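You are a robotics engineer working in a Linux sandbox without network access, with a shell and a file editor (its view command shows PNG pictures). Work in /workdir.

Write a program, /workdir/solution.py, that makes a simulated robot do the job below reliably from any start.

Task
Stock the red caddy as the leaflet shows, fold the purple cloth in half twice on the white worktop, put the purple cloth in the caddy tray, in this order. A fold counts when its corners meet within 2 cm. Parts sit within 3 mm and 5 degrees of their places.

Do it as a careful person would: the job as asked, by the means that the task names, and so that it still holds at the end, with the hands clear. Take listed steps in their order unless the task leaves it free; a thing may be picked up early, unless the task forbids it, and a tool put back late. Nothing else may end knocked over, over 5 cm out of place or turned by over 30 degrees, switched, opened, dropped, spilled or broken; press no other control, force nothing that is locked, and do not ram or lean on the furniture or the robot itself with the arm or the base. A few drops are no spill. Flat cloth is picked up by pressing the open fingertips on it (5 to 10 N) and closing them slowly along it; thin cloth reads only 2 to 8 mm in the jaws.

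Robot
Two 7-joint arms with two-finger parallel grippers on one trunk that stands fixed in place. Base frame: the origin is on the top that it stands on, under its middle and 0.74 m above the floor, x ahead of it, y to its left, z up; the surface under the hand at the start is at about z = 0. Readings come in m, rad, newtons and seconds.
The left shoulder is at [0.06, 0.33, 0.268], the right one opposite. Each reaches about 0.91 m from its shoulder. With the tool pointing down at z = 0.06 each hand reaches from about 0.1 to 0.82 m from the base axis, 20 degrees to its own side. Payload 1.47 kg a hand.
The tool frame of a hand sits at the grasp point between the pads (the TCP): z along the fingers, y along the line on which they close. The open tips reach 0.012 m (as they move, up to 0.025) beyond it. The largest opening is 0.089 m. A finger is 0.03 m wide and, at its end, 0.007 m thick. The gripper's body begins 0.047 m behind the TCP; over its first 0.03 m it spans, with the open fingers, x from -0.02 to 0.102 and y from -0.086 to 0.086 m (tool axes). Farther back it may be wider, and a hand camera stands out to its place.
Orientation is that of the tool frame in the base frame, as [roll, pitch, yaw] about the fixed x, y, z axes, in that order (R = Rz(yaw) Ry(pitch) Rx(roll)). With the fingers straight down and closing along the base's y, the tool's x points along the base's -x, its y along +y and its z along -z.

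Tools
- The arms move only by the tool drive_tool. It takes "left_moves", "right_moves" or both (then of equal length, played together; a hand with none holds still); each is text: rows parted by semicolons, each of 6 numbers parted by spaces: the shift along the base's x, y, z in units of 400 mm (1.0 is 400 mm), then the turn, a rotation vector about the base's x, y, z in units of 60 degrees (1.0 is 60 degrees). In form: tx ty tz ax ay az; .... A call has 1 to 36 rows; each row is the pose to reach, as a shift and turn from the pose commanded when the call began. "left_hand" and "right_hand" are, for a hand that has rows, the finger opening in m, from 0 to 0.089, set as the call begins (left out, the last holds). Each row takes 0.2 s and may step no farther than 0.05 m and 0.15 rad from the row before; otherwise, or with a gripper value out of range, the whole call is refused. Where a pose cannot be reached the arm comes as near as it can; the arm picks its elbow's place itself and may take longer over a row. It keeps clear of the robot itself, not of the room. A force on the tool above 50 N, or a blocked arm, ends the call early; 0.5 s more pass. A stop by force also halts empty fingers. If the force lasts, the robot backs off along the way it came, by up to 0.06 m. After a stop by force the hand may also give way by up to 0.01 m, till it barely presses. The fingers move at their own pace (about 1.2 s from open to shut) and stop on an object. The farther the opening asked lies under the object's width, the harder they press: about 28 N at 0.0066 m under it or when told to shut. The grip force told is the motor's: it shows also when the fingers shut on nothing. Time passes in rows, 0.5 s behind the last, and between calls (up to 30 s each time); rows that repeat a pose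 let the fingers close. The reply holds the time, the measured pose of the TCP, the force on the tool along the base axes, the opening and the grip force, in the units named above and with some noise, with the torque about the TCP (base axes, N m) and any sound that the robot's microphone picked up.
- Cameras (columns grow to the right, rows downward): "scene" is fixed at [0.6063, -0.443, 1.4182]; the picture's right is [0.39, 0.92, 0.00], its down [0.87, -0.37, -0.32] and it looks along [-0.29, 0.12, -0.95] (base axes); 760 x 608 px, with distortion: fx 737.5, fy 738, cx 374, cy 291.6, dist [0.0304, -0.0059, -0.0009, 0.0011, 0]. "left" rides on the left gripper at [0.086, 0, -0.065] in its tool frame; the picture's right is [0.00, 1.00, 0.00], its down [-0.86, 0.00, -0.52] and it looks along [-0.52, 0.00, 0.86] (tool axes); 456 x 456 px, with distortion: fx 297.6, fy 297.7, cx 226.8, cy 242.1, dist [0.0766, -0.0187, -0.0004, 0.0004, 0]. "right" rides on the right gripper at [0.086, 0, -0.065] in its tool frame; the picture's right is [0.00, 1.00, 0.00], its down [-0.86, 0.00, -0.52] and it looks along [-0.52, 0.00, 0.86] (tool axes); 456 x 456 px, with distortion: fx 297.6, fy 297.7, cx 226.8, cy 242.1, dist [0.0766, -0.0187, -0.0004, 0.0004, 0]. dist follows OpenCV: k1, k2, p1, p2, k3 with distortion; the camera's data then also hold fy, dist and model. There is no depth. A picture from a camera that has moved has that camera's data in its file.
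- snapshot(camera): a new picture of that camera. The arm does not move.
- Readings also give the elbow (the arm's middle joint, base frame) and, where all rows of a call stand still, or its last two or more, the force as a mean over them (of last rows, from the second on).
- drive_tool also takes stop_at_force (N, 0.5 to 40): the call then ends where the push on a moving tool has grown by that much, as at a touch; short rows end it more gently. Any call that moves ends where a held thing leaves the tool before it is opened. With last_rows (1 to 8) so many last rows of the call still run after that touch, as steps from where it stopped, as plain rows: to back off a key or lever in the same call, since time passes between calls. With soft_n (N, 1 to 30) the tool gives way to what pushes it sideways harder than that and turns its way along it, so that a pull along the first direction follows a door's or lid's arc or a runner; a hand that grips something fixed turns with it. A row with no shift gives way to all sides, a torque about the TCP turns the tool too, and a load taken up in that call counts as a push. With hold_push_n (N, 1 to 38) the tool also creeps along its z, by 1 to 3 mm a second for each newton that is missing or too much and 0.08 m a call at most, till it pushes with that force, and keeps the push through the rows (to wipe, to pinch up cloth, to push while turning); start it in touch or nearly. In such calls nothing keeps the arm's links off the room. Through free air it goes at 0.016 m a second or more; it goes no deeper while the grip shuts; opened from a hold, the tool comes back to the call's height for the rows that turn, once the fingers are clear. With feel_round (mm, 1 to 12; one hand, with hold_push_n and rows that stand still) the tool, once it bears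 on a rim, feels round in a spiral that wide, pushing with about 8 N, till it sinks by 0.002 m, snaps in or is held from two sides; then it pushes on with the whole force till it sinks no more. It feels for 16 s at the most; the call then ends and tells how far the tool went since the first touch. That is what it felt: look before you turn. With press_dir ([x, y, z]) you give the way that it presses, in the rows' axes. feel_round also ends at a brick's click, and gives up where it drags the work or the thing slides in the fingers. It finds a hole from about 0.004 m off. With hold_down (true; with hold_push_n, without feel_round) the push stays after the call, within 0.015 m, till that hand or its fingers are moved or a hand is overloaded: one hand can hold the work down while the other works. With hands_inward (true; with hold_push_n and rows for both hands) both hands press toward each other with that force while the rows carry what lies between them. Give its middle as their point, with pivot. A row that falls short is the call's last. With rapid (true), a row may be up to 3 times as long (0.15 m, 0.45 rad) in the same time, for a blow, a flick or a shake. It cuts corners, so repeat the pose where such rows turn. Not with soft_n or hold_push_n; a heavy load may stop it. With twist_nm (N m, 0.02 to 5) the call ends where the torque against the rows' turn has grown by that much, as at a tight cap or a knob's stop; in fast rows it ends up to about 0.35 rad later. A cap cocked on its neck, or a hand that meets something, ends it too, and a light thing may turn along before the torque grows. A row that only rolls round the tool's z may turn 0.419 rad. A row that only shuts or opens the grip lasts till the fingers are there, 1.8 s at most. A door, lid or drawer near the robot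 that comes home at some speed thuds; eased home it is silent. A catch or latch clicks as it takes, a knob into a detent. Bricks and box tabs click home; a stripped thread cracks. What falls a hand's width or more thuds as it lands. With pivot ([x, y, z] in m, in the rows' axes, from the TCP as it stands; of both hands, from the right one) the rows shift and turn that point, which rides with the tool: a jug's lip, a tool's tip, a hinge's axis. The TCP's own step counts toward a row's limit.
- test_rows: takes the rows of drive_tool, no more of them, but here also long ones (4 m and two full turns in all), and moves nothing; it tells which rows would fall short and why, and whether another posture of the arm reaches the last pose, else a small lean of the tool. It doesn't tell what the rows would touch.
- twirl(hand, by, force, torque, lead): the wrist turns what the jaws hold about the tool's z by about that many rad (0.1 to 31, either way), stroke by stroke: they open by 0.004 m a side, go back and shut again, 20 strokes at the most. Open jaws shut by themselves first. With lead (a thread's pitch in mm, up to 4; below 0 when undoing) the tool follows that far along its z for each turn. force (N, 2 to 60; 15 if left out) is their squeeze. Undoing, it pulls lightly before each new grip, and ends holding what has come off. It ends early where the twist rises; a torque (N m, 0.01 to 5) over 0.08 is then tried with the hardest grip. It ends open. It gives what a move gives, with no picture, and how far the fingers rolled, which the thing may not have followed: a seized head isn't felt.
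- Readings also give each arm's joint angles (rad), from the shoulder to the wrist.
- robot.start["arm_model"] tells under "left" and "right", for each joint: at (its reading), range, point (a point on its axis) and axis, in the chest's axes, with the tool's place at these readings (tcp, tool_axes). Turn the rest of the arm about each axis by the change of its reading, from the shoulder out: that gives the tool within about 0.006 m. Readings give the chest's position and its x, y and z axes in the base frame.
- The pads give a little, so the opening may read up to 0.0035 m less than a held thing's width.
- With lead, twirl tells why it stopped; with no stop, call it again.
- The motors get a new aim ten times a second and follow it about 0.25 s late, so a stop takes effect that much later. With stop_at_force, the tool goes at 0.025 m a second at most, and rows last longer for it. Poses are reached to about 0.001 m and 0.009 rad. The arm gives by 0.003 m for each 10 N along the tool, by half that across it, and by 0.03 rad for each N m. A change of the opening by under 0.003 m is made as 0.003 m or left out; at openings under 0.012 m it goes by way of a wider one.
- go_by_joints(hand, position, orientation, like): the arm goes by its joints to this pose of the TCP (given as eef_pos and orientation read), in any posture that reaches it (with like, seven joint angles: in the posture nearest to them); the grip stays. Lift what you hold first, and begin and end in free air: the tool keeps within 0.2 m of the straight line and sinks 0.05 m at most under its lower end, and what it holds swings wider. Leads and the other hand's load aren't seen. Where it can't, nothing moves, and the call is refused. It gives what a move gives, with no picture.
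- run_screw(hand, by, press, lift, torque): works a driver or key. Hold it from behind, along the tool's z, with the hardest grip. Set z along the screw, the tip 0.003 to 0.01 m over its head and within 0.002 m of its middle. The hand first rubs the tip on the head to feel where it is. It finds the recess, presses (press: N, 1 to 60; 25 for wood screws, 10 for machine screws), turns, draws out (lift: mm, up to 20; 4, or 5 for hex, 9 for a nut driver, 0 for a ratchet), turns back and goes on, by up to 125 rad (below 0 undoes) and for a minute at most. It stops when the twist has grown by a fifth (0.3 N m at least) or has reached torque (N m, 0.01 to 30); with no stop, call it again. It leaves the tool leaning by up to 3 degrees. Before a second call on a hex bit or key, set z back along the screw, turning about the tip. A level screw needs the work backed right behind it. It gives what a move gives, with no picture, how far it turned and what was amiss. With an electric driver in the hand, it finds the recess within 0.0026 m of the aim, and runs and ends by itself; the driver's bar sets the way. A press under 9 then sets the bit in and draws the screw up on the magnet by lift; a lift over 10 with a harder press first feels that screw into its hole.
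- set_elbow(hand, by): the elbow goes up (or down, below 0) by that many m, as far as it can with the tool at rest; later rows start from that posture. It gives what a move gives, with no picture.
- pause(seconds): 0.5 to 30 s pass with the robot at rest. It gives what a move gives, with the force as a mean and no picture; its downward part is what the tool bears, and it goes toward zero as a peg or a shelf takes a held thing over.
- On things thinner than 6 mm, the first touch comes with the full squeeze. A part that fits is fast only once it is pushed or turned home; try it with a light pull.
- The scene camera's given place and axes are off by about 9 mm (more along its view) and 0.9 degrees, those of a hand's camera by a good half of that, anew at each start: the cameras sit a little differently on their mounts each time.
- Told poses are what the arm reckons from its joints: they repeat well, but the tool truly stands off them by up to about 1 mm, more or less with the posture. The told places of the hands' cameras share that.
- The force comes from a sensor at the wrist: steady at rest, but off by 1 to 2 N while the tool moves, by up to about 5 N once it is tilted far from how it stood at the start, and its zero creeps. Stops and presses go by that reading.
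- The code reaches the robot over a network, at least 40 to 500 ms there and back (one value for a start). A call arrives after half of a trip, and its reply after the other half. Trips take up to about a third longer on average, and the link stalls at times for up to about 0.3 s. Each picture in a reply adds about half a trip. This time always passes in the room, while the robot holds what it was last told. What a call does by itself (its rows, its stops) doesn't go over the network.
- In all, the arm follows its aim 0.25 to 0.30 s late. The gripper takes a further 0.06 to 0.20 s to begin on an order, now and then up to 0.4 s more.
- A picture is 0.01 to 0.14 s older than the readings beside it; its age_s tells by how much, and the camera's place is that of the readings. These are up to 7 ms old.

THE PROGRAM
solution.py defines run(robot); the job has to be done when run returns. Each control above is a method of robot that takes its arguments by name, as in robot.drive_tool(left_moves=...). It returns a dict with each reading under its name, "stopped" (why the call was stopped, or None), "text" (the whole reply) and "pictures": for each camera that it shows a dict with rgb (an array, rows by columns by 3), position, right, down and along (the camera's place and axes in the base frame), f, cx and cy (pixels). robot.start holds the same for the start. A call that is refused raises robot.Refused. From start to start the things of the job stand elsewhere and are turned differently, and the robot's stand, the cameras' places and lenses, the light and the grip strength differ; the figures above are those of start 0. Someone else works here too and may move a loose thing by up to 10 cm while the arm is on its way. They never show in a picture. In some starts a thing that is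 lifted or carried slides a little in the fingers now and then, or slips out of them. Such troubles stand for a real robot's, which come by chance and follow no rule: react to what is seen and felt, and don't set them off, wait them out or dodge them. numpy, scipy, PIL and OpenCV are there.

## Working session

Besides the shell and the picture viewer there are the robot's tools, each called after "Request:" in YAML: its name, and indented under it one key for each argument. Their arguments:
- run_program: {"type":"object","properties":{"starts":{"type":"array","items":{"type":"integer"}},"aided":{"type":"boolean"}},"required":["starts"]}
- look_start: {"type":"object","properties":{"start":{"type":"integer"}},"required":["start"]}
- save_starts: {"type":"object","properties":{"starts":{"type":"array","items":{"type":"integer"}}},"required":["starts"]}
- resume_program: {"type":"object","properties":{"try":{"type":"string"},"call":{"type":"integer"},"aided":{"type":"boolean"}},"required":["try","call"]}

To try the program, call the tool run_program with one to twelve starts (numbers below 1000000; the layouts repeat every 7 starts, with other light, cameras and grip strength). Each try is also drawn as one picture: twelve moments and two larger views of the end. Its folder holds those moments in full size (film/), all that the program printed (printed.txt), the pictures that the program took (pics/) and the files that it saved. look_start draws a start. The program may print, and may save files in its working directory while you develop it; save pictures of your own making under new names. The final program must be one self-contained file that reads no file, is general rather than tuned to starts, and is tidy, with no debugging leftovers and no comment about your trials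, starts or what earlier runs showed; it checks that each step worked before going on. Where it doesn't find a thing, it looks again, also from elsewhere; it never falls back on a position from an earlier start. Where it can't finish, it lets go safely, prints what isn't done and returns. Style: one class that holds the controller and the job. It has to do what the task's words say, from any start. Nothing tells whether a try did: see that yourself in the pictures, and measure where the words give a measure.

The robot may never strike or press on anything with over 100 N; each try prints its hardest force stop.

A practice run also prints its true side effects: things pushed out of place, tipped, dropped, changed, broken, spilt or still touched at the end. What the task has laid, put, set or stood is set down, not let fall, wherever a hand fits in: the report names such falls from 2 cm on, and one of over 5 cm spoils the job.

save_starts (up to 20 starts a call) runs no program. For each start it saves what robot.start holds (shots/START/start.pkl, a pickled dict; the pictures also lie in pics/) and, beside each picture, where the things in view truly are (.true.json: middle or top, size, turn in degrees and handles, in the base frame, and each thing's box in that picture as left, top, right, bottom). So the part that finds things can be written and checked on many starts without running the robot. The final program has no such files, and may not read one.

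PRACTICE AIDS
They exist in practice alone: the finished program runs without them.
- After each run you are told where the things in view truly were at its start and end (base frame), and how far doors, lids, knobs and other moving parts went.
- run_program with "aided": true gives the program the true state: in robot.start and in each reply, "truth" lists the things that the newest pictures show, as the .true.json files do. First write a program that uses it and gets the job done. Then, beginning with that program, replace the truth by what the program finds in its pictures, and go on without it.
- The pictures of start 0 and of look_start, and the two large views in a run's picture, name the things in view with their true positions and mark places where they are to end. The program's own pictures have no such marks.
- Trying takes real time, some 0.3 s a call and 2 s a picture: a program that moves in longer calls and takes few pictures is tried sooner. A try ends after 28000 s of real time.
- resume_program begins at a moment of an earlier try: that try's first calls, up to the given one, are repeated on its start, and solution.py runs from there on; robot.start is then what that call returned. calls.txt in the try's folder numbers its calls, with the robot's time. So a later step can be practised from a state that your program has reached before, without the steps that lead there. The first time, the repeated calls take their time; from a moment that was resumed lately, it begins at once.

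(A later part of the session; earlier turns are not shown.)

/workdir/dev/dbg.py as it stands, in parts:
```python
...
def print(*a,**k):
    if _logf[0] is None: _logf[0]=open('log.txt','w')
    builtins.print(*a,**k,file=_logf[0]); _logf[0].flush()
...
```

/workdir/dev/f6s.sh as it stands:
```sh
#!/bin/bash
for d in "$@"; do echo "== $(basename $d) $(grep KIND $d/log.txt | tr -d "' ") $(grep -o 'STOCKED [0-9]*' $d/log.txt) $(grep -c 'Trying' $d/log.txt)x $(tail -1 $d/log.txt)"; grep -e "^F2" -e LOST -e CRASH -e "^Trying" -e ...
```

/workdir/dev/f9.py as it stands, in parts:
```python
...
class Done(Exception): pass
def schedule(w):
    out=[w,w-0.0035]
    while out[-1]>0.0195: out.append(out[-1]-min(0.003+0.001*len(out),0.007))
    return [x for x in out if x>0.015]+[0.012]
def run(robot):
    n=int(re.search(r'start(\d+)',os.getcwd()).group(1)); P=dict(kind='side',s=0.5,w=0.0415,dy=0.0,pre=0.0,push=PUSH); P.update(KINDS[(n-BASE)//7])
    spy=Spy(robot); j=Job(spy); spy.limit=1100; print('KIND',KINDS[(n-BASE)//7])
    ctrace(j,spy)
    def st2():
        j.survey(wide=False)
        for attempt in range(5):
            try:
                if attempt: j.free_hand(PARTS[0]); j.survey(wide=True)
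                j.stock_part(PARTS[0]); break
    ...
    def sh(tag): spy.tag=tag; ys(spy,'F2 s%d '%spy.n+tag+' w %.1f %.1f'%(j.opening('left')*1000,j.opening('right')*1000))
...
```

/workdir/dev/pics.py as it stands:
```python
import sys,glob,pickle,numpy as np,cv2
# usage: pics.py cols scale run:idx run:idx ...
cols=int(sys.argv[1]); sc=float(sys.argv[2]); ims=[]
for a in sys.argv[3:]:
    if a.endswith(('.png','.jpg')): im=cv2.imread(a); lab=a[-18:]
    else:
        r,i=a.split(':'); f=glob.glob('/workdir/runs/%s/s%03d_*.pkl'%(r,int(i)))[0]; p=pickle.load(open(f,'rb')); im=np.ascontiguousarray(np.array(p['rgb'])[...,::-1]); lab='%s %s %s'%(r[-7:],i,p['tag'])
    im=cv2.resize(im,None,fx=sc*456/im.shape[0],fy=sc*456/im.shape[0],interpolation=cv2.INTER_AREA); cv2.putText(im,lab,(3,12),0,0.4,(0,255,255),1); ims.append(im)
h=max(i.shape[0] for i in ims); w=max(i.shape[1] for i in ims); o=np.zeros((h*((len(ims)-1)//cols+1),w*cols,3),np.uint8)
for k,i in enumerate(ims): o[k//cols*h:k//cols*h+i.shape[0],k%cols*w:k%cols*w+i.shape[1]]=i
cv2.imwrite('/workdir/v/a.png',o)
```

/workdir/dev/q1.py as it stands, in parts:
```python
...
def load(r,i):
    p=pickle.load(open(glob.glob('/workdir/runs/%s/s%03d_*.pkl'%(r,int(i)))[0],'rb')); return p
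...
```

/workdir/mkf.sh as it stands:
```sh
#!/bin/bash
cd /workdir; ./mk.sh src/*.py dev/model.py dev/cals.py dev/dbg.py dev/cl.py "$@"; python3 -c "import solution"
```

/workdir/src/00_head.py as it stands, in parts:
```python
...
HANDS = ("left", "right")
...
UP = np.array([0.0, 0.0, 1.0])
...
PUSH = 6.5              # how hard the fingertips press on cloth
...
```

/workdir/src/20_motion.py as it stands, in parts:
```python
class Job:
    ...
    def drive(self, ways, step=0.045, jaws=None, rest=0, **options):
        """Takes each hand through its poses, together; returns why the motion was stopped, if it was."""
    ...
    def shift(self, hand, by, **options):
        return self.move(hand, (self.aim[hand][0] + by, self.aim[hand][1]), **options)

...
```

View /workdir/v/a.png

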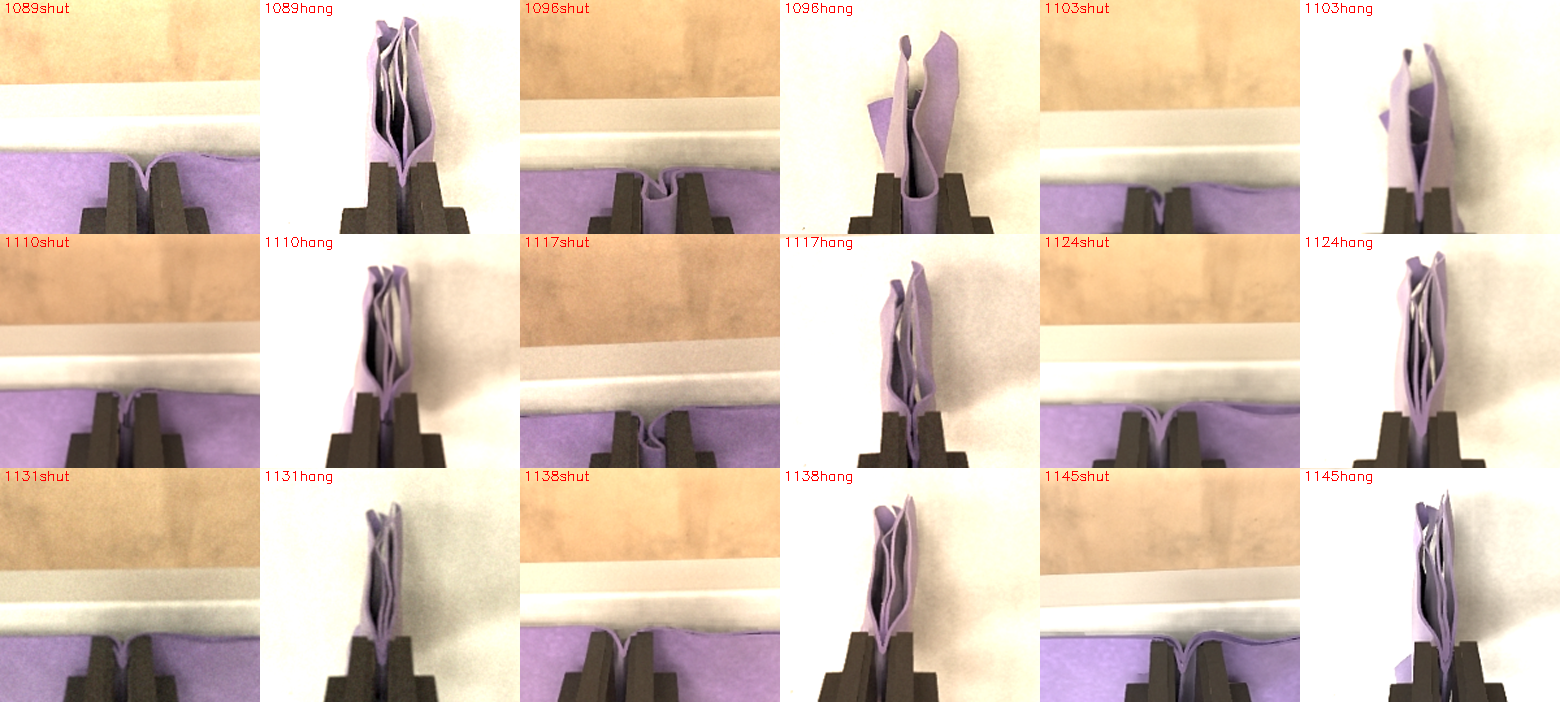

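```bash
cd /workdir; cat > dev/p10.py <<'EOF'
BASE=1173
KINDS=[dict(),dict(w2=0.036),dict(w2=0.044),dict(w2=0.048),dict(hands2=['left']),dict(s2=0.3),dict(w=0.038),dict(w=0.036,s=0.0,w2=0.042),
dict(s=0.0),dict(w=0.038,s=0.0,w2=0.036),dict(w=0.038,s=0.0,w2=0.044),dict(w=0.034,s=0.0,w2=0.04,dy=-0.001)]
EOF
python3 - <<'EOF'
s=open('/workdir/dev/f9.py').read()
s=s.replace("P=dict(kind='side',s=0.5,w=0.0415,dy=0.0,pre=0.0,push=PUSH)","P=dict(kind='side',s=0.3,w=0.0415,dy=0.0,pre=0.0,push=PUSH,w2=0.04,s2=0.0,hands2=HANDS)")
s=s.replace("""        else:
            yaw=-90""","""            sh('first'); H=P['hands2']; ws=schedule(P['w2'])
            j.drive({h:[(j.aim[h][0]+UP*0.005,j.aim[h][1])] for h in H})
            j.drive({h:[j.aim[h]] for h in H},jaws=dict.fromkeys(H,ws[0])); sh('open')
            for h in H: j.shift(h,-UP*0.015,step=0.005,stop_at_force=4); j.shift(h,np.zeros(3),rest=3,hold_push_n=P['push'])
            for a,b in zip(ws,ws[1:]+[0.0]):
                j.drive({h:[(j.aim[h][0]-along*P['s2']*(a-max(b,0.012)),j.aim[h][1])] for h in H},jaws=dict.fromkeys(H,b),rest=0 if b else 5,hold_push_n=P['push'])
        else:
            yaw=-90""")
open('/workdir/dev/f10.py','w').write(s)
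EOF
./mkf.sh dev/p10.py dev/f10.py; python3 -c "print([1173+7*k for k in range(12)], 1173%7)"
```

```text
[1173, 1180, 1187, 1194, 1201, 1208, 1215, 1222, 1229, 1236, 1243, 1250] 4
```

Request:
run_program:
  starts: [1173,1180,1187,1194,1201,1208,1215,1222,1229,1236,1243,1250]
  aided: true

```text
start 1173: the program ran to its end; ended at 352 s after 184 calls; force stops 0; side effects: none; picture: runs/095_start1173/film.png
truly, at the start (base frame, m): cleaner can middle [0.342, -0.459, 0.067], turned 99.0 degrees; dye can middle [0.081, -0.7, 0.067], turned 114.0 degrees; developer can middle [0.011, -0.541, 0.067], turned 148.0 degrees; pocket lamp middle [0.145, -0.571, 0.052], turned 84.0 degrees; marking crayon middle [0.195, -0.607, 0.043], turned 69.0 degrees; purple cloth middle [0.227, -0.266, 0.019], its own corners [[0.198, -0.319, 0.001], [0.143, -0.22, 0.001], [0.334, -0.243, 0.001], [0.223, -0.389, 0.002]], 28% lying open; white worktop top [0.044, -0.24, 0.0], turned 90.0 degrees; caddy tray top [0.255, 0.095, 0.004], turned 90.0 degrees; red caddy middle [0.217, 0.095, 0.021], turned 90.0 degrees; clipboard middle [-0.148, -0.73, 0.009], turned 94.0 degrees
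truly, at the end (base frame, m): cleaner can middle [0.107, -0.003, 0.071], turned 142.0 degrees; dye can middle [0.081, -0.7, 0.067], turned 114.0 degrees; developer can middle [0.011, -0.541, 0.067], turned 148.0 degrees; pocket lamp middle [0.145, -0.571, 0.052], turned 84.0 degrees; marking crayon middle [0.195, -0.607, 0.043], turned 69.0 degrees; purple cloth middle [0.301, -0.24, 0.004], its own corners [[0.376, -0.322, 0.005], [0.369, -0.318, 0.001], [0.375, -0.312, 0.002], [0.374, -0.32, 0.007]], 26% lying open; white worktop top [0.044, -0.24, 0.0], turned 90.0 degrees; caddy tray top [0.255, 0.095, 0.004], turned 90.0 degrees; red caddy middle [0.217, 0.095, 0.021], turned 90.0 degrees

start 1180: the program ran to its end; ended at 331 s after 181 calls; force stops 0; side effects: none; picture: runs/095_start1180/film.png
truly, at the start (base frame, m): cleaner can middle [0.342, -0.459, 0.067], turned 99.0 degrees; dye can middle [0.081, -0.7, 0.067], turned 114.0 degrees; developer can middle [0.011, -0.541, 0.067], turned 148.0 degrees; pocket lamp middle [0.145, -0.571, 0.052], turned 84.0 degrees; marking crayon middle [0.195, -0.607, 0.043], turned 69.0 degrees; purple cloth middle [0.227, -0.266, 0.019], its own corners [[0.198, -0.319, 0.001], [0.143, -0.22, 0.001], [0.334, -0.242, 0.001], [0.223, -0.389, 0.002]], 28% lying open; white worktop top [0.044, -0.24, 0.0], turned 90.0 degrees; caddy tray top [0.254, 0.095, 0.004], turned 90.0 degrees; clipboard middle [-0.148, -0.73, 0.009], turned 94.0 degrees; red caddy middle [0.217, 0.095, 0.021], turned 90.0 degrees
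truly, at the end (base frame, m): cleaner can middle [0.107, -0.002, 0.071], turned 143.0 degrees; dye can middle [0.081, -0.7, 0.067], turned 114.0 degrees; developer can middle [0.011, -0.541, 0.067], turned 148.0 degrees; pocket lamp middle [0.145, -0.571, 0.052], turned 84.0 degrees; marking crayon middle [0.195, -0.607, 0.043], turned 69.0 degrees; purple cloth middle [0.306, -0.244, 0.004], its own corners [[0.378, -0.321, 0.011], [0.383, -0.312, 0.001], [0.391, -0.304, 0.004], [0.375, -0.319, 0.012]], 28% lying open; white worktop top [0.044, -0.24, 0.0], turned 90.0 degrees; caddy tray top [0.254, 0.095, 0.004], turned 90.0 degrees; red caddy middle [0.217, 0.095, 0.021], turned 90.0 degrees

start 1187: the program ran to its end; ended at 320 s after 184 calls; force stops 0; side effects: none; picture: runs/095_start1187/film.png
truly, at the start (base frame, m): cleaner can middle [0.342, -0.459, 0.067], turned 99.0 degrees; dye can middle [0.081, -0.7, 0.067], turned 114.0 degrees; developer can middle [0.011, -0.541, 0.067], turned 148.0 degrees; pocket lamp middle [0.145, -0.571, 0.052], turned 84.0 degrees; marking crayon middle [0.195, -0.607, 0.043], turned 69.0 degrees; purple cloth middle [0.227, -0.266, 0.019], its own corners [[0.198, -0.319, 0.001], [0.143, -0.22, 0.001], [0.334, -0.242, 0.001], [0.223, -0.389, 0.002]], 28% lying open; white worktop top [0.044, -0.24, 0.0], turned 90.0 degrees; caddy tray top [0.254, 0.095, 0.004], turned 90.0 degrees; clipboard middle [-0.148, -0.73, 0.009], turned 94.0 degrees
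truly, at the end (base frame, m): cleaner can middle [0.108, -0.003, 0.071], turned 141.0 degrees; dye can middle [0.081, -0.7, 0.067], turned 114.0 degrees; developer can middle [0.011, -0.541, 0.067], turned 148.0 degrees; pocket lamp middle [0.145, -0.571, 0.052], turned 84.0 degrees; marking crayon middle [0.195, -0.607, 0.043], turned 69.0 degrees; purple cloth middle [0.303, -0.239, 0.004], its own corners [[0.377, -0.321, 0.006], [0.37, -0.317, 0.001], [0.379, -0.304, 0.001], [0.376, -0.318, 0.008]], 26% lying open; white worktop top [0.044, -0.24, 0.0], turned 90.0 degrees; caddy tray top [0.254, 0.095, 0.004], turned 90.0 degrees; red caddy middle [0.217, 0.095, 0.021], turned 90.0 degrees

start 1194: the program ran to its end; ended at 355 s after 183 calls; force stops 0; side effects: none; picture: runs/095_start1194/film.png
truly, at the start (base frame, m): cleaner can middle [0.342, -0.459, 0.067], turned 99.0 degrees; dye can middle [0.081, -0.7, 0.067], turned 114.0 degrees; developer can middle [0.011, -0.541, 0.067], turned 148.0 degrees; pocket lamp middle [0.145, -0.571, 0.052], turned 84.0 degrees; marking crayon middle [0.195, -0.607, 0.043], turned 69.0 degrees; purple cloth middle [0.227, -0.266, 0.019], its own corners [[0.198, -0.319, 0.001], [0.143, -0.22, 0.001], [0.334, -0.242, 0.001], [0.223, -0.389, 0.002]], 28% lying open; white worktop top [0.044, -0.24, 0.0], turned 90.0 degrees; caddy tray top [0.254, 0.095, 0.004], turned 90.0 degrees; clipboard middle [-0.148, -0.73, 0.009], turned 94.0 degrees
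truly, at the end (base frame, m): cleaner can middle [0.108, -0.003, 0.071], turned 142.0 degrees; dye can middle [0.081, -0.7, 0.067], turned 114.0 degrees; developer can middle [0.011, -0.541, 0.067], turned 148.0 degrees; pocket lamp middle [0.145, -0.571, 0.052], turned 84.0 degrees; marking crayon middle [0.195, -0.607, 0.043], turned 69.0 degrees; purple cloth middle [0.308, -0.233, 0.003], its own corners [[0.389, -0.305, 0.008], [0.385, -0.302, 0.001], [0.389, -0.294, 0.001], [0.387, -0.306, 0.009]], 26% lying open; white worktop top [0.044, -0.24, 0.0], turned 90.0 degrees; caddy tray top [0.254, 0.095, 0.004], turned 90.0 degrees; red caddy middle [0.217, 0.095, 0.021], turned 90.0 degrees

start 1201: the program ran to its end; ended at 493 s after 225 calls; force stops 0; side effects: wiping cloth is still touched; picture: runs/095_start1201/film.png
truly, at the start (base frame, m): cleaner can middle [0.342, -0.459, 0.067], turned 99.0 degrees; dye can middle [0.081, -0.7, 0.067], turned 114.0 degrees; developer can middle [0.011, -0.541, 0.067], turned 148.0 degrees; pocket lamp middle [0.145, -0.571, 0.052], turned 84.0 degrees; marking crayon middle [0.195, -0.607, 0.043], turned 69.0 degrees; purple cloth middle [0.227, -0.266, 0.019], its own corners [[0.198, -0.319, 0.001], [0.143, -0.22, 0.001], [0.334, -0.242, 0.001], [0.223, -0.389, 0.002]], 28% lying open; white worktop top [0.044, -0.24, 0.0], turned 90.0 degrees; caddy tray top [0.254, 0.095, 0.004], turned 90.0 degrees; clipboard middle [-0.148, -0.73, 0.009], turned 94.0 degrees; red caddy middle [0.217, 0.095, 0.021], turned 90.0 degrees
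truly, at the end (base frame, m): cleaner can middle [0.107, -0.001, 0.071], turned 96.0 degrees; purple cloth middle [0.321, -0.241, 0.003], its own corners [[0.389, -0.392, 0.001], [0.392, -0.098, 0.006], [0.392, -0.094, 0.013], [0.392, -0.387, 0.002]], 47% lying open; white worktop top [0.044, -0.24, 0.0], turned 90.0 degrees; caddy tray top [0.254, 0.095, 0.004], turned 90.0 degrees; red caddy middle [0.217, 0.095, 0.021], turned 90.0 degrees; leaflet middle [-0.196, -0.236, 0.133], turned 85.0 degrees

start 1208: the program ran to its end; ended at 324 s after 182 calls; force stops 0; side effects: none; picture: runs/095_start1208/film.png
truly, at the start (base frame, m): cleaner can middle [0.342, -0.459, 0.067], turned 99.0 degrees; dye can middle [0.081, -0.7, 0.067], turned 114.0 degrees; developer can middle [0.011, -0.541, 0.067], turned 148.0 degrees; pocket lamp middle [0.145, -0.571, 0.052], turned 84.0 degrees; marking crayon middle [0.195, -0.607, 0.043], turned 69.0 degrees; purple cloth middle [0.227, -0.266, 0.019], its own corners [[0.198, -0.319, 0.001], [0.143, -0.22, 0.001], [0.334, -0.242, 0.001], [0.223, -0.389, 0.002]], 28% lying open; white worktop top [0.044, -0.24, 0.0], turned 90.0 degrees; caddy tray top [0.254, 0.095, 0.004], turned 90.0 degrees; clipboard middle [-0.148, -0.73, 0.009], turned 94.0 degrees; red caddy middle [0.217, 0.095, 0.021], turned 90.0 degrees
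truly, at the end (base frame, m): cleaner can middle [0.109, -0.002, 0.071], turned 141.0 degrees; dye can middle [0.081, -0.7, 0.067], turned 114.0 degrees; developer can middle [0.011, -0.541, 0.067], turned 148.0 degrees; pocket lamp middle [0.145, -0.571, 0.052], turned 84.0 degrees; marking crayon middle [0.195, -0.607, 0.043], turned 69.0 degrees; purple cloth middle [0.284, -0.249, 0.009], its own corners [[0.295, -0.351, 0.001], [0.314, -0.298, 0.001], [0.364, -0.314, 0.001], [0.371, -0.316, 0.001]], 28% lying open; white worktop top [0.044, -0.24, 0.0], turned 90.0 degrees; caddy tray top [0.254, 0.095, 0.004], turned 90.0 degrees; red caddy middle [0.217, 0.095, 0.021], turned 90.0 degrees

start 1215: the program ran to its end; ended at 334 s after 180 calls; force stops 0; side effects: none; picture: runs/095_start1215/film.png
truly, at the start (base frame, m): cleaner can middle [0.342, -0.459, 0.067], turned 99.0 degrees; dye can middle [0.081, -0.7, 0.067], turned 114.0 degrees; developer can middle [0.011, -0.541, 0.067], turned 148.0 degrees; pocket lamp middle [0.145, -0.571, 0.052], turned 84.0 degrees; marking crayon middle [0.195, -0.607, 0.043], turned 69.0 degrees; purple cloth middle [0.227, -0.266, 0.019], its own corners [[0.198, -0.319, 0.001], [0.143, -0.22, 0.001], [0.334, -0.243, 0.001], [0.223, -0.389, 0.002]], 28% lying open; white worktop top [0.044, -0.24, 0.0], turned 90.0 degrees; caddy tray top [0.255, 0.095, 0.004], turned 90.0 degrees; clipboard middle [-0.148, -0.73, 0.009], turned 94.0 degrees; red caddy middle [0.217, 0.095, 0.021], turned 90.0 degrees
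truly, at the end (base frame, m): cleaner can middle [0.108, -0.003, 0.071], turned 141.0 degrees; dye can middle [0.081, -0.7, 0.067], turned 114.0 degrees; developer can middle [0.011, -0.541, 0.067], turned 148.0 degrees; pocket lamp middle [0.145, -0.571, 0.052], turned 84.0 degrees; marking crayon middle [0.195, -0.607, 0.043], turned 69.0 degrees; purple cloth middle [0.299, -0.242, 0.004], its own corners [[0.371, -0.325, 0.008], [0.347, -0.318, 0.001], [0.374, -0.309, 0.002], [0.378, -0.315, 0.008]], 26% lying open; white worktop top [0.044, -0.24, 0.0], turned 90.0 degrees; red caddy middle [0.217, 0.095, 0.021], turned 90.0 degrees

start 1222: the program ran to its end; ended at 322 s after 182 calls; force stops 0; side effects: none; picture: runs/095_start1222/film.png
truly, at the start (base frame, m): cleaner can middle [0.342, -0.459, 0.067], turned 99.0 degrees; dye can middle [0.081, -0.7, 0.067], turned 114.0 degrees; developer can middle [0.011, -0.541, 0.067], turned 148.0 degrees; pocket lamp middle [0.145, -0.571, 0.052], turned 84.0 degrees; marking crayon middle [0.195, -0.607, 0.043], turned 69.0 degrees; purple cloth middle [0.227, -0.266, 0.019], its own corners [[0.198, -0.319, 0.001], [0.143, -0.22, 0.001], [0.334, -0.243, 0.001], [0.223, -0.389, 0.002]], 28% lying open; white worktop top [0.044, -0.24, 0.0], turned 90.0 degrees; caddy tray top [0.255, 0.095, 0.004], turned 90.0 degrees; clipboard middle [-0.148, -0.73, 0.009], turned 94.0 degrees; red caddy middle [0.217, 0.095, 0.021], turned 90.0 degrees
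truly, at the end (base frame, m): cleaner can middle [0.109, -0.004, 0.071], turned 142.0 degrees; dye can middle [0.081, -0.7, 0.067], turned 114.0 degrees; developer can middle [0.011, -0.541, 0.067], turned 148.0 degrees; pocket lamp middle [0.145, -0.571, 0.052], turned 84.0 degrees; marking crayon middle [0.195, -0.607, 0.043], turned 69.0 degrees; purple cloth middle [0.29, -0.248, 0.011], its own corners [[0.322, -0.343, 0.001], [0.318, -0.325, 0.001], [0.374, -0.292, 0.013], [0.367, -0.308, 0.002]], 27% lying open; white worktop top [0.044, -0.24, 0.0], turned 90.0 degrees; caddy tray top [0.255, 0.095, 0.004], turned 90.0 degrees; red caddy middle [0.217, 0.095, 0.021], turned 90.0 degrees

start 1229: the program ran to its end; ended at 393 s after 182 calls; force stops 0; side effects: none; picture: runs/095_start1229/film.png
truly, at the start (base frame, m): cleaner can middle [0.342, -0.459, 0.067], turned 99.0 degrees; dye can middle [0.081, -0.7, 0.067], turned 114.0 degrees; developer can middle [0.011, -0.541, 0.067], turned 148.0 degrees; pocket lamp middle [0.145, -0.571, 0.052], turned 84.0 degrees; marking crayon middle [0.195, -0.607, 0.043], turned 69.0 degrees; purple cloth middle [0.227, -0.266, 0.019], its own corners [[0.198, -0.319, 0.001], [0.143, -0.22, 0.001], [0.334, -0.243, 0.001], [0.223, -0.389, 0.002]], 28% lying open; white worktop top [0.044, -0.24, 0.0], turned 90.0 degrees; caddy tray top [0.255, 0.095, 0.004], turned 90.0 degrees; clipboard middle [-0.148, -0.73, 0.009], turned 94.0 degrees; red caddy middle [0.217, 0.095, 0.021], turned 90.0 degrees
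truly, at the end (base frame, m): cleaner can middle [0.108, -0.002, 0.071], turned 137.0 degrees; dye can middle [0.081, -0.7, 0.067], turned 114.0 degrees; developer can middle [0.011, -0.541, 0.067], turned 148.0 degrees; pocket lamp middle [0.145, -0.571, 0.052], turned 84.0 degrees; marking crayon middle [0.195, -0.607, 0.043], turned 69.0 degrees; purple cloth middle [0.302, -0.241, 0.004], its own corners [[0.375, -0.326, 0.006], [0.37, -0.32, 0.001], [0.376, -0.309, 0.001], [0.376, -0.319, 0.007]], 26% lying open; white worktop top [0.044, -0.24, 0.0], turned 90.0 degrees; caddy tray top [0.255, 0.095, 0.004], turned 90.0 degrees; red caddy middle [0.217, 0.095, 0.021], turned 90.0 degrees

start 1236: the program ran to its end; ended at 353 s after 184 calls; force stops 0; side effects: none; picture: runs/095_start1236/film.png
truly, at the start (base frame, m): cleaner can middle [0.342, -0.459, 0.067], turned 99.0 degrees; dye can middle [0.081, -0.7, 0.067], turned 114.0 degrees; developer can middle [0.011, -0.541, 0.067], turned 148.0 degrees; pocket lamp middle [0.145, -0.571, 0.052], turned 84.0 degrees; marking crayon middle [0.195, -0.607, 0.043], turned 69.0 degrees; purple cloth middle [0.227, -0.266, 0.019], its own corners [[0.198, -0.319, 0.001], [0.143, -0.22, 0.001], [0.334, -0.242, 0.001], [0.223, -0.389, 0.002]], 28% lying open; white worktop top [0.044, -0.24, 0.0], turned 90.0 degrees; caddy tray top [0.254, 0.095, 0.004], turned 90.0 degrees; clipboard middle [-0.148, -0.73, 0.009], turned 94.0 degrees; red caddy middle [0.217, 0.095, 0.021], turned 90.0 degrees
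truly, at the end (base frame, m): cleaner can middle [0.108, -0.002, 0.071], turned 142.0 degrees; dye can middle [0.081, -0.7, 0.067], turned 114.0 degrees; developer can middle [0.011, -0.541, 0.067], turned 148.0 degrees; pocket lamp middle [0.145, -0.571, 0.052], turned 84.0 degrees; marking crayon middle [0.195, -0.607, 0.043], turned 69.0 degrees; purple cloth middle [0.278, -0.251, 0.01], its own corners [[0.279, -0.326, 0.004], [0.286, -0.232, 0.001], [0.379, -0.266, 0.001], [0.375, -0.316, 0.001]], 28% lying open; white worktop top [0.044, -0.24, 0.0], turned 90.0 degrees; caddy tray top [0.255, 0.095, 0.004], turned 90.0 degrees; red caddy middle [0.217, 0.095, 0.021], turned 90.0 degrees

start 1243: the program ran to its end; ended at 372 s after 184 calls; force stops 0; side effects: none; picture: runs/095_start1243/film.png
truly, at the start (base frame, m): cleaner can middle [0.342, -0.459, 0.067], turned 99.0 degrees; dye can middle [0.081, -0.7, 0.067], turned 114.0 degrees; developer can middle [0.011, -0.541, 0.067], turned 148.0 degrees; pocket lamp middle [0.145, -0.571, 0.052], turned 84.0 degrees; marking crayon middle [0.195, -0.607, 0.043], turned 69.0 degrees; purple cloth middle [0.227, -0.266, 0.019], its own corners [[0.198, -0.319, 0.001], [0.143, -0.22, 0.001], [0.334, -0.242, 0.001], [0.223, -0.389, 0.002]], 28% lying open; white worktop top [0.044, -0.24, 0.0], turned 90.0 degrees; caddy tray top [0.254, 0.095, 0.004], turned 90.0 degrees; clipboard middle [-0.148, -0.73, 0.009], turned 94.0 degrees; red caddy middle [0.217, 0.095, 0.021], turned 90.0 degrees
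truly, at the end (base frame, m): cleaner can middle [0.108, -0.003, 0.071], turned 142.0 degrees; dye can middle [0.081, -0.7, 0.067], turned 114.0 degrees; developer can middle [0.011, -0.541, 0.067], turned 148.0 degrees; pocket lamp middle [0.145, -0.571, 0.052], turned 84.0 degrees; marking crayon middle [0.195, -0.607, 0.043], turned 69.0 degrees; purple cloth middle [0.289, -0.245, 0.006], its own corners [[0.313, -0.354, 0.001], [0.306, -0.328, 0.001], [0.364, -0.312, 0.002], [0.387, -0.304, 0.001]], 30% lying open; white worktop top [0.044, -0.24, 0.0], turned 90.0 degrees; caddy tray top [0.254, 0.095, 0.004], turned 90.0 degrees; red caddy middle [0.217, 0.095, 0.021], turned 90.0 degrees

start 1250: the program ran to its end; ended at 257 s after 149 calls; force stops 1, the hardest at 50 N; side effects: none; picture: runs/095_start1250/film.png
truly, at the start (base frame, m): cleaner can middle [0.342, -0.459, 0.067], turned 99.0 degrees; dye can middle [0.081, -0.7, 0.067], turned 114.0 degrees; developer can middle [0.011, -0.541, 0.067], turned 148.0 degrees; pocket lamp middle [0.145, -0.571, 0.052], turned 84.0 degrees; marking crayon middle [0.195, -0.607, 0.043], turned 69.0 degrees; purple cloth middle [0.227, -0.266, 0.019], its own corners [[0.198, -0.319, 0.001], [0.143, -0.22, 0.001], [0.334, -0.242, 0.001], [0.223, -0.389, 0.002]], 28% lying open; white worktop top [0.044, -0.24, 0.0], turned 90.0 degrees; caddy tray top [0.254, 0.095, 0.004], turned 90.0 degrees; red caddy middle [0.217, 0.095, 0.021], turned 90.0 degrees; clipboard middle [-0.148, -0.73, 0.009], turned 94.0 degrees
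truly, at the end (base frame, m): cleaner can middle [0.108, -0.004, 0.071], turned 141.0 degrees; dye can middle [0.081, -0.7, 0.067], turned 114.0 degrees; developer can middle [0.011, -0.541, 0.067], turned 148.0 degrees; pocket lamp middle [0.145, -0.571, 0.052], turned 84.0 degrees; marking crayon middle [0.195, -0.607, 0.043], turned 69.0 degrees; purple cloth middle [0.247, -0.269, 0.006], its own corners [[0.176, -0.418, 0.001], [0.216, -0.112, 0.001], [0.196, -0.127, 0.001], [0.179, -0.384, 0.011]], 39% lying open; white worktop top [0.044, -0.24, 0.0], turned 90.0 degrees; caddy tray top [0.254, 0.095, 0.004], turned 90.0 degrees; red caddy middle [0.217, 0.095, 0.021], turned 90.0 degrees
```

```bash
cd /workdir; dev/f6s.sh runs/095_* | grep -v " open "; python3 - <<'EOF'
import pickle,cv2,numpy as np,glob
rows=[]
for d in sorted(glob.glob('runs/095_*')):
    ims=[]
    for f in sorted(glob.glob(d+'/s*_left.pkl')):
        p=pickle.load(open(f,'rb'))
        if p['tag'] not in ('first','open','shut','hang'): continue
        im=np.ascontiguousarray(np.array(p['rgb'])[...,::-1])[170:320,140:320]
        im=cv2.resize(np.uint8(np.clip(im.astype(float)*1.4,0,255)),None,fx=1.1,fy=1.1,interpolation=cv2.INTER_CUBIC); cv2.putText(im,d[-4:]+p['tag'],(3,12),0,0.45,(0,0,255),1); ims.append(im)
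    if len(ims)>=4: rows.append(np.hstack(ims[-4:]))
if len(rows)%2: rows.append(rows[0]*0)
cv2.imwrite('v/a.png',np.vstack([np.hstack(rows[i:i+2]) for i in range(0,len(rows),2)]))
EOF
```

```text
== 095_start1173 KIND{} STOCKED 85 0x real 992
  strip y [-392.  -81.  -76. -388.] x [394 399 401 395] seen [-391.4  -78.  -387.2  -74.4]
  s25 first w 4.7 3.9 y [-392 -106 -101 -388] x [393 405 407 394] z [1 5 6 3] max 291
  s27 shut w 5.1 3.5 y [-392 -107 -102 -388] x [382 396 398 384] z [2 6 7 3] max 290
  s28 hang w 5.1 3.5 y [-249 -238 -237 -251] x [385 379 386 385] z [18 22 22 22] max 14
  end y [-322 -318 -312 -320] x [376 369 375 374] z [5 1 2 7] max 10
== 095_start1180 KIND{w2:0.036} STOCKED 80 0x real 917
  strip y [-395.  -82.  -79. -390.] x [393 396 397 392] seen [-392.4  -77.5 -386.4  -75.6]
  s25 first w 2.2 3.7 y [-390 -107 -104 -378] x [395 405 405 400] z [1 5 6 4] max 286
  s27 shut w 3.7 10.0 y [-390 -108 -105 -385] x [388 405 405 386] z [1 5 6 5] max 286
  s28 hang w 3.7 10.0 y [-254 -246 -246 -258] x [388 394 401 381] z [18 24 26 24] max 23
  end y [-321 -312 -304 -319] x [378 383 391 375] z [11  1  4 12] max 23
== 095_start1187 KIND{w2:0.044} STOCKED 80 0x real 939
  strip y [-397.  -83.  -79. -390.] x [391 394 394 395] seen [-394.1  -77.9 -387.7  -75.3]
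  s25 first w 5.1 3.5 y [-393 -108 -104 -386] x [392 400 401 395] z [ 1  6 11  2] max 289
  s27 shut w 4.7 3.5 y [-395 -112 -108 -388] x [377 394 393 380] z [ 1  6 12  2] max 288
  s28 hang w 4.3 3.5 y [-250 -238 -237 -252] x [385 378 384 385] z [18 23 27 24] max 16
  end y [-321 -317 -304 -318] x [377 370 379 376] z [6 1 1 8] max 18
== 095_start1194 KIND{w2:0.048} STOCKED 85 0x real 1022
  strip y [-395.  -84.  -78. -389.] x [394 395 396 397] seen [-391.7  -75.7 -389.5  -73.8]
  s25 first w 2.7 3.5 y [-392 -109 -103 -386] x [395 401 401 397] z [ 1  6 10  2] max 289
  s27 shut w 3.9 3.9 y [-380 -119 -115 -375] x [392 400 400 393] z [1 6 9 3] max 265
  s28 hang w 3.9 3.9 y [-251 -241 -237 -252] x [400 395 397 400] z [32 37 37 38] max 15
  end y [-305 -302 -294 -306] x [389 385 389 387] z [8 1 1 9] max 15
== 095_start1201 KIND{hands2:[left]} STOCKED 259 0x real 1101
  strip y [-395.  -84.  -81. -390.] x [392 399 399 395] seen [-391.4  -78.2 -387.4  -73.4]
  s39 first w 2.8 3.5 y [-392 -109 -106 -387] x [391 404 404 394] z [ 1  6 13  2] max 287
== 095_start1208 KIND{s2:0.3} STOCKED 77 0x real 866
  strip y [-394.  -83.  -78. -387.] x [394 397 398 396] seen [-390.1  -76.1 -387.2  -72.4]
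  s25 first w 2.9 2.9 y [-392 -107 -103 -385] x [387 400 401 389] z [1 7 9 2] max 289
  s27 shut w 2.9 3.3 y [-398 -117 -114 -391] x [379 397 397 382] z [1 6 9 2] max 285
  s28 hang w 2.9 3.3 y [-278 -219 -241 -259] x [338 339 378 375] z [ 1  3 23 24] max 59
  end y [-351 -298 -314 -316] x [295 314 364 371] z [1 1 1 1] max 84
== 095_start1215 KIND{w:0.038} STOCKED 84 0x real 978
  strip y [-394.  -81.  -79. -391.] x [393 395 398 394] seen [-391.4  -76.8 -387.2  -73.6]
  s25 first w 2.8 3.6 y [-391 -105 -103 -387] x [393 402 405 394] z [2 4 7 2] max 288
  s27 shut w 2.8 3.9 y [-389 -107 -105 -385] x [383 395 398 385] z [2 5 7 2] max 284
  s28 hang w 2.5 3.9 y [-247 -229 -230 -248] x [379 372 385 386] z [14 21 27 24] max 24
  end y [-325 -318 -309 -315] x [371 347 374 378] z [8 1 2 8] max 32
== 095_start1222 KIND{w:0.036,s:0.0,w2:0.042} STOCKED 80 0x real 888
  strip y [-396.  -85.  -80. -391.] x [392 394 399 395] seen [-392.7  -78.8 -389.1  -75.5]
  s25 first w 3.2 3.7 y [-385 -100  -95 -379] x [392 400 404 395] z [1 6 9 3] max 290
  s27 shut w 3.7 3.7 y [-385 -103  -97 -379] x [378 396 399 382] z [ 1  6 10  3] max 289
  s28 hang w 2.8 3.7 y [-256 -234 -229 -240] x [341 331 382 384] z [ 1  1 21 23] max 58
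  end y [-343 -325 -292 -308] x [322 318 374 367] z [ 1  1 13  2] max 74
== 095_start1229 KIND{s:0.0} STOCKED 98 0x real 1047
  strip y [-393.  -79.  -78. -390.] x [393 392 396 394] seen [-390.7  -75.  -386.2  -75. ]
  s25 first w 2.8 3.2 y [-381  -96  -94 -378] x [395 399 402 396] z [ 1  5 12  3] max 287
  s27 shut w 4.0 3.6 y [-381  -98  -95 -378] x [382 392 394 383] z [ 1  6 12  2] max 286
  s28 hang w 3.6 3.6 y [-247 -235 -223 -247] x [387 381 388 389] z [19 23 27 26] max 25
  end y [-326 -320 -309 -319] x [375 370 376 376] z [6 1 1 7] max 18
== 095_start1236 KIND{w:0.038,s:0.0,w2:0.036} STOCKED 84 0x real 1098
  strip y [-395.  -85.  -80. -392.] x [392 399 401 393] seen [-393.   -79.4 -389.   -74.3]
  s25 first w 2.8 3.6 y [-386 -100  -95 -381] x [392 404 406 393] z [1 5 6 3] max 291
  s27 shut w 2.8 9.6 y [-386 -101  -96 -381] x [383 403 404 385] z [1 5 6 2] max 291
  s28 hang w 2.8 9.6 y [-282 -192 -236 -238] x [284 298 392 380] z [ 2  6 20 20] max 119
  end y [-326 -232 -266 -316] x [279 286 379 375] z [4 1 1 1] max 122
== 095_start1243 KIND{w:0.038,s:0.0,w2:0.044} STOCKED 89 0x real 1056
  strip y [-395.  -82.  -78. -390.] x [392 395 396 394] seen [-391.5  -76.6 -386.3  -75. ]
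  s25 first w 2.9 4.8 y [-384  -97  -94 -378] x [394 401 402 396] z [1 6 8 2] max 290
  s27 shut w 10.9 3.5 y [-378  -99  -94 -372] x [385 394 393 389] z [ 1  6 10  2] max 284
  s28 hang w 10.2 3.5 y [-249 -220 -221 -246] x [330 325 377 394] z [ 1  1 22 34] max 81
  end y [-354 -328 -312 -304] x [313 306 364 387] z [1 1 2 1] max 89
== 095_start1250 KIND{w:0.034,s:0.0,w2:0.04,dy:-0.001} STOCKED 81 2x real 515
Trying again: the right hand can't get down to the cloth
Trying again: the hands could not carry the cloth all the way
LOST
```

View /workdir/v/a.png

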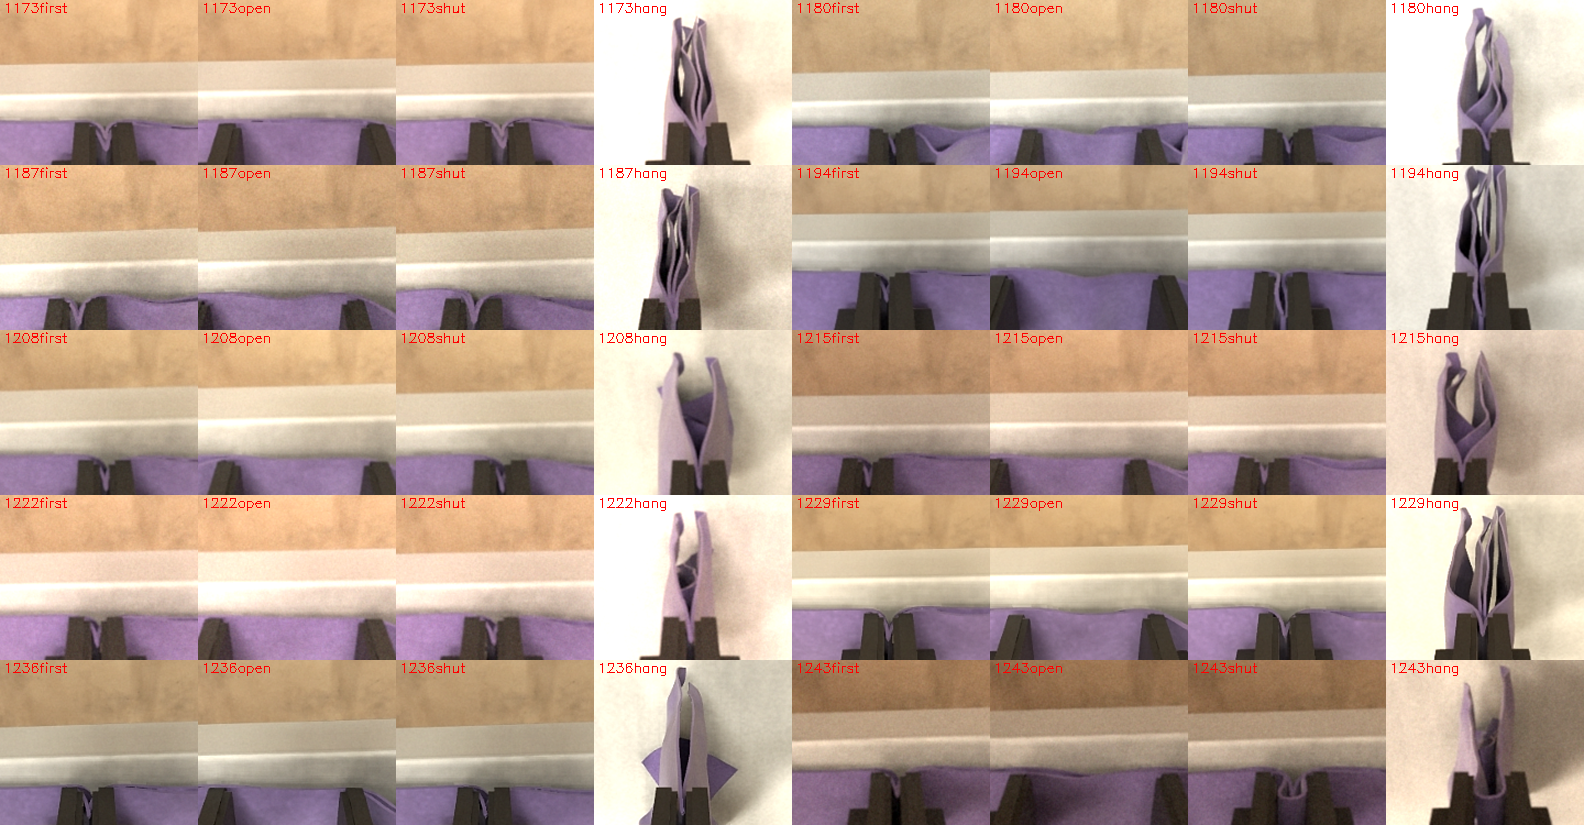

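```bash
cd /workdir; dev/f6s.sh runs/095_* | grep -e "==" -e " open " | cut -c1-110; tail -22 runs/095_start1250/log.txt | cut -c1-200; grep -n -i -e "force" -e "blocked" runs/095_start1250/calls.txt | grep -v "stop_at_force" | tail -5 | cut -c1-250
```

```text
== 095_start1173 KIND{} STOCKED 85 0x real 992
  s26 open w 40.2 40.2 y [-398  -94  -89 -393] x [392 399 402 393] z [2 5 6 3] max 309
== 095_start1180 KIND{w2:0.036} STOCKED 80 0x real 917
  s26 open w 35.2 35.5 y [-392  -94  -90 -383] x [395 401 401 398] z [2 5 6 3] max 302
== 095_start1187 KIND{w2:0.044} STOCKED 80 0x real 939
  s26 open w 44.1 43.7 y [-397  -96  -92 -391] x [391 396 396 394] z [ 1  6 12  2] max 305
== 095_start1194 KIND{w2:0.048} STOCKED 85 0x real 1022
  s26 open w 48.4 47.6 y [-396  -96  -91 -390] x [394 395 395 396] z [ 1  6 10  3] max 305
== 095_start1201 KIND{hands2:[left]} STOCKED 259 0x real 1101
  s40 open w 39.5 3.5 y [-392  -98  -94 -387] x [389 392 392 392] z [ 1  6 13  2] max 298
== 095_start1208 KIND{s2:0.3} STOCKED 77 0x real 866
  s26 open w 39.6 39.6 y [-395  -96  -92 -388] x [388 399 401 391] z [1 7 9 2] max 303
== 095_start1215 KIND{w:0.038} STOCKED 84 0x real 978
  s26 open w 39.5 39.5 y [-395  -93  -92 -391] x [392 398 401 394] z [2 5 7 2] max 303
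== 095_start1222 KIND{w:0.036,s:0.0,w2:0.042} STOCKED 80 0x real 888
  s26 open w 42.1 41.6 y [-388  -89  -83 -382] x [391 397 400 394] z [1 6 9 3] max 305
== 095_start1229 KIND{s:0.0} STOCKED 98 0x real 1047
  s26 open w 40.0 40.4 y [-383  -84  -82 -381] x [395 395 397 396] z [ 1  5 12  3] max 301
== 095_start1236 KIND{w:0.038,s:0.0,w2:0.036} STOCKED 84 0x real 1098
  s26 open w 35.6 35.6 y [-389  -88  -83 -384] x [392 400 402 394] z [1 5 6 2] max 306
== 095_start1243 KIND{w:0.038,s:0.0,w2:0.044} STOCKED 89 0x real 1056
  s26 open w 43.2 43.5 y [-389  -85  -81 -384] x [392 397 397 394] z [ 1  6 10  2] max 308
== 095_start1250 KIND{w:0.034,s:0.0,w2:0.04,dy:-0.001} STOCKED 81 2x real 515
[142 s20] stretch  -> 0.2807
[150 s22] lay_out  -> False
[165 s22] next_step view found -> drawn
[179 s25] view [[172,-428,1],[227,-124,1],[105,-146,7],[118,-448,19]] sides [299 212 324 172] stray 12 gaps [ 60 124 342]
  [185.4] fold_first drive_tool right [ 0.1398 -0.4285  0.0546] w 0.04 F [-0.2, 0.0, 1.6] q [-0.9  -0.6  -0.02  3.1   0.01  1.02  0.72]  stopped in row 6 (right hand): the force on the tool passed its
[185] fold_first TROUBLE the right hand can't get down to the cloth
[185] next_step TROUBLE the right hand can't get down to the cloth
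Trying again: the right hand can't get down to the cloth
[199 s25] put_down  -> None
[208 s28] view [[172,-428,1],[227,-124,1],[105,-146,7],[118,-448,19]] sides [299 212 323 172] stray 12 gaps [ 60 124 342]
     pinch right [ 132 -418    5] yaw -92 w 2.4
     pinch left [ 152 -158    1] yaw 86 w 2.4
  [236.8] fold_first drive_tool left [ 0.1519 -0.1567  0.1409] w 0.0024 F [0.0, 0.2, 0.0] q [ 1.32  0.19  0.06  2.06 -0.02  0.9   2.9 ] SHORT 
  [236.8] fold_first drive_tool right [ 0.1377 -0.4093  0.1676] w 0.0024 F [-0.4, 0.1, 0.1] q [-0.52 -1.1  -0.28  2.94 -0.16  1.61  1.02] SHORT 
      ['left hand out of reach, approached as far as the arm can: row 9 (row 9: the arm would meet the other arm; short by 0.017 m and 0.0 rad)']
[237] fold_first TROUBLE the hands could not carry the cloth all the way
[237] next_step TROUBLE the hands could not carry the cloth all the way
Trying again: the hands could not carry the cloth all the way
[248 s28] put_down  -> None
[256 s29] view [[176,-418,1],[216,-112,1],[196,-127,1],[179,-384,11]] sides [302 110 327 120] stray 25 gaps [ 25  36 309]
LOST
real 515
```

```bash
cd /workdir; sed -n 3,16p runs/095_start1250/log.txt | cut -c1-220; sed -n 3,16p runs/095_start1243/log.txt | cut -c1-220; ls runs/095_start1250/*.pkl | tail -14 | xargs -n1 basename | tr '\n' ' '; python3 dev/pics.py 4 0.8 095_start1250:{16,17,18,19,20,21,22,25}
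```

```text
[88 s17] view [[198,-319,1],[143,-220,1],[334,-242,1],[223,-389,2]] sides [115 205 226 179] stray 24 gaps [ 74 113 192]
     tip left [ 0.332 -0.24 ] @-51 [32 23] corner 2 at 3 mm
     pinch left [ 343 -240   -1] yaw -18 w 1.6
[113 s19] view [[193,-316,1],[143,-233,1],[335,-121,49],[335,-392,2]] sides [310 289 114 236] stray 32 gaps [ 97 161 275]
     tip right [ 0.333 -0.39 ] @-70 [32 28] corner 3 at 3 mm
     pinch right [ 328 -372    1] yaw -64 w 2.4
[142 s20] stretch  -> 0.2807
[150 s22] lay_out  -> False
[165 s22] next_step view found -> drawn
[179 s25] view [[172,-428,1],[227,-124,1],[105,-146,7],[118,-448,19]] sides [299 212 324 172] stray 12 gaps [ 60 124 342]
  [185.4] fold_first drive_tool right [ 0.1398 -0.4285  0.0546] w 0.04 F [-0.2, 0.0, 1.6] q [-0.9  -0.6  -0.02  3.1   0.01  1.02  0.72]  stopped in row 6 (right hand): the force on the tool passed its limit at 50 N (the 
[185] fold_first TROUBLE the right hand can't get down to the cloth
[185] next_step TROUBLE the right hand can't get down to the cloth
Trying again: the right hand can't get down to the cloth
[96 s17] view [[198,-319,1],[143,-220,1],[334,-242,1],[223,-389,2]] sides [117 208 226 177] stray 25 gaps [ 74 113 192]
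     tip left [ 0.334 -0.24 ] @-57 [29 20] corner 2 at 2 mm
     pinch left [ 344 -239    0] yaw -14 w 1.6
[124 s19] view [[195,-317,1],[148,-240,1],[335,-122,49],[334,-393,2]] sides [ 96 236 322 242] stray 28 gaps [ 90 158 275]
     tip right [ 0.333 -0.391] @-63 [31 27] corner 3 at 2 mm
     pinch right [ 324 -373    2] yaw -63 w 2.9
[160 s20] stretch  -> 0.2884
[175 s22] lay_out  -> True
[175 s22] next_step view found -> laid
[183 s23] view [[189,-411,1],[194,-101,1],[419,-98,-87],[413,-407,-90]] sides [310 222 309 225] stray 5 gaps [242 242 398]
     pinch right [ 347 -393    1] yaw -90 w 2.9
     pinch left [ 349 -112    1] yaw 89 w 2.9
[269 s23] fold_first  -> None
[269 s23] next_step view laid -> strip
s016_right.pkl s017_right.pkl s018_left.pkl s019_right.pkl s020_right.pkl s021_left.pkl s022_right.pkl s023_right.pkl s024_right.pkl s025_right.pkl s026_right.pkl s027_right.pkl s028_right.pkl s029_right.pkl 
```

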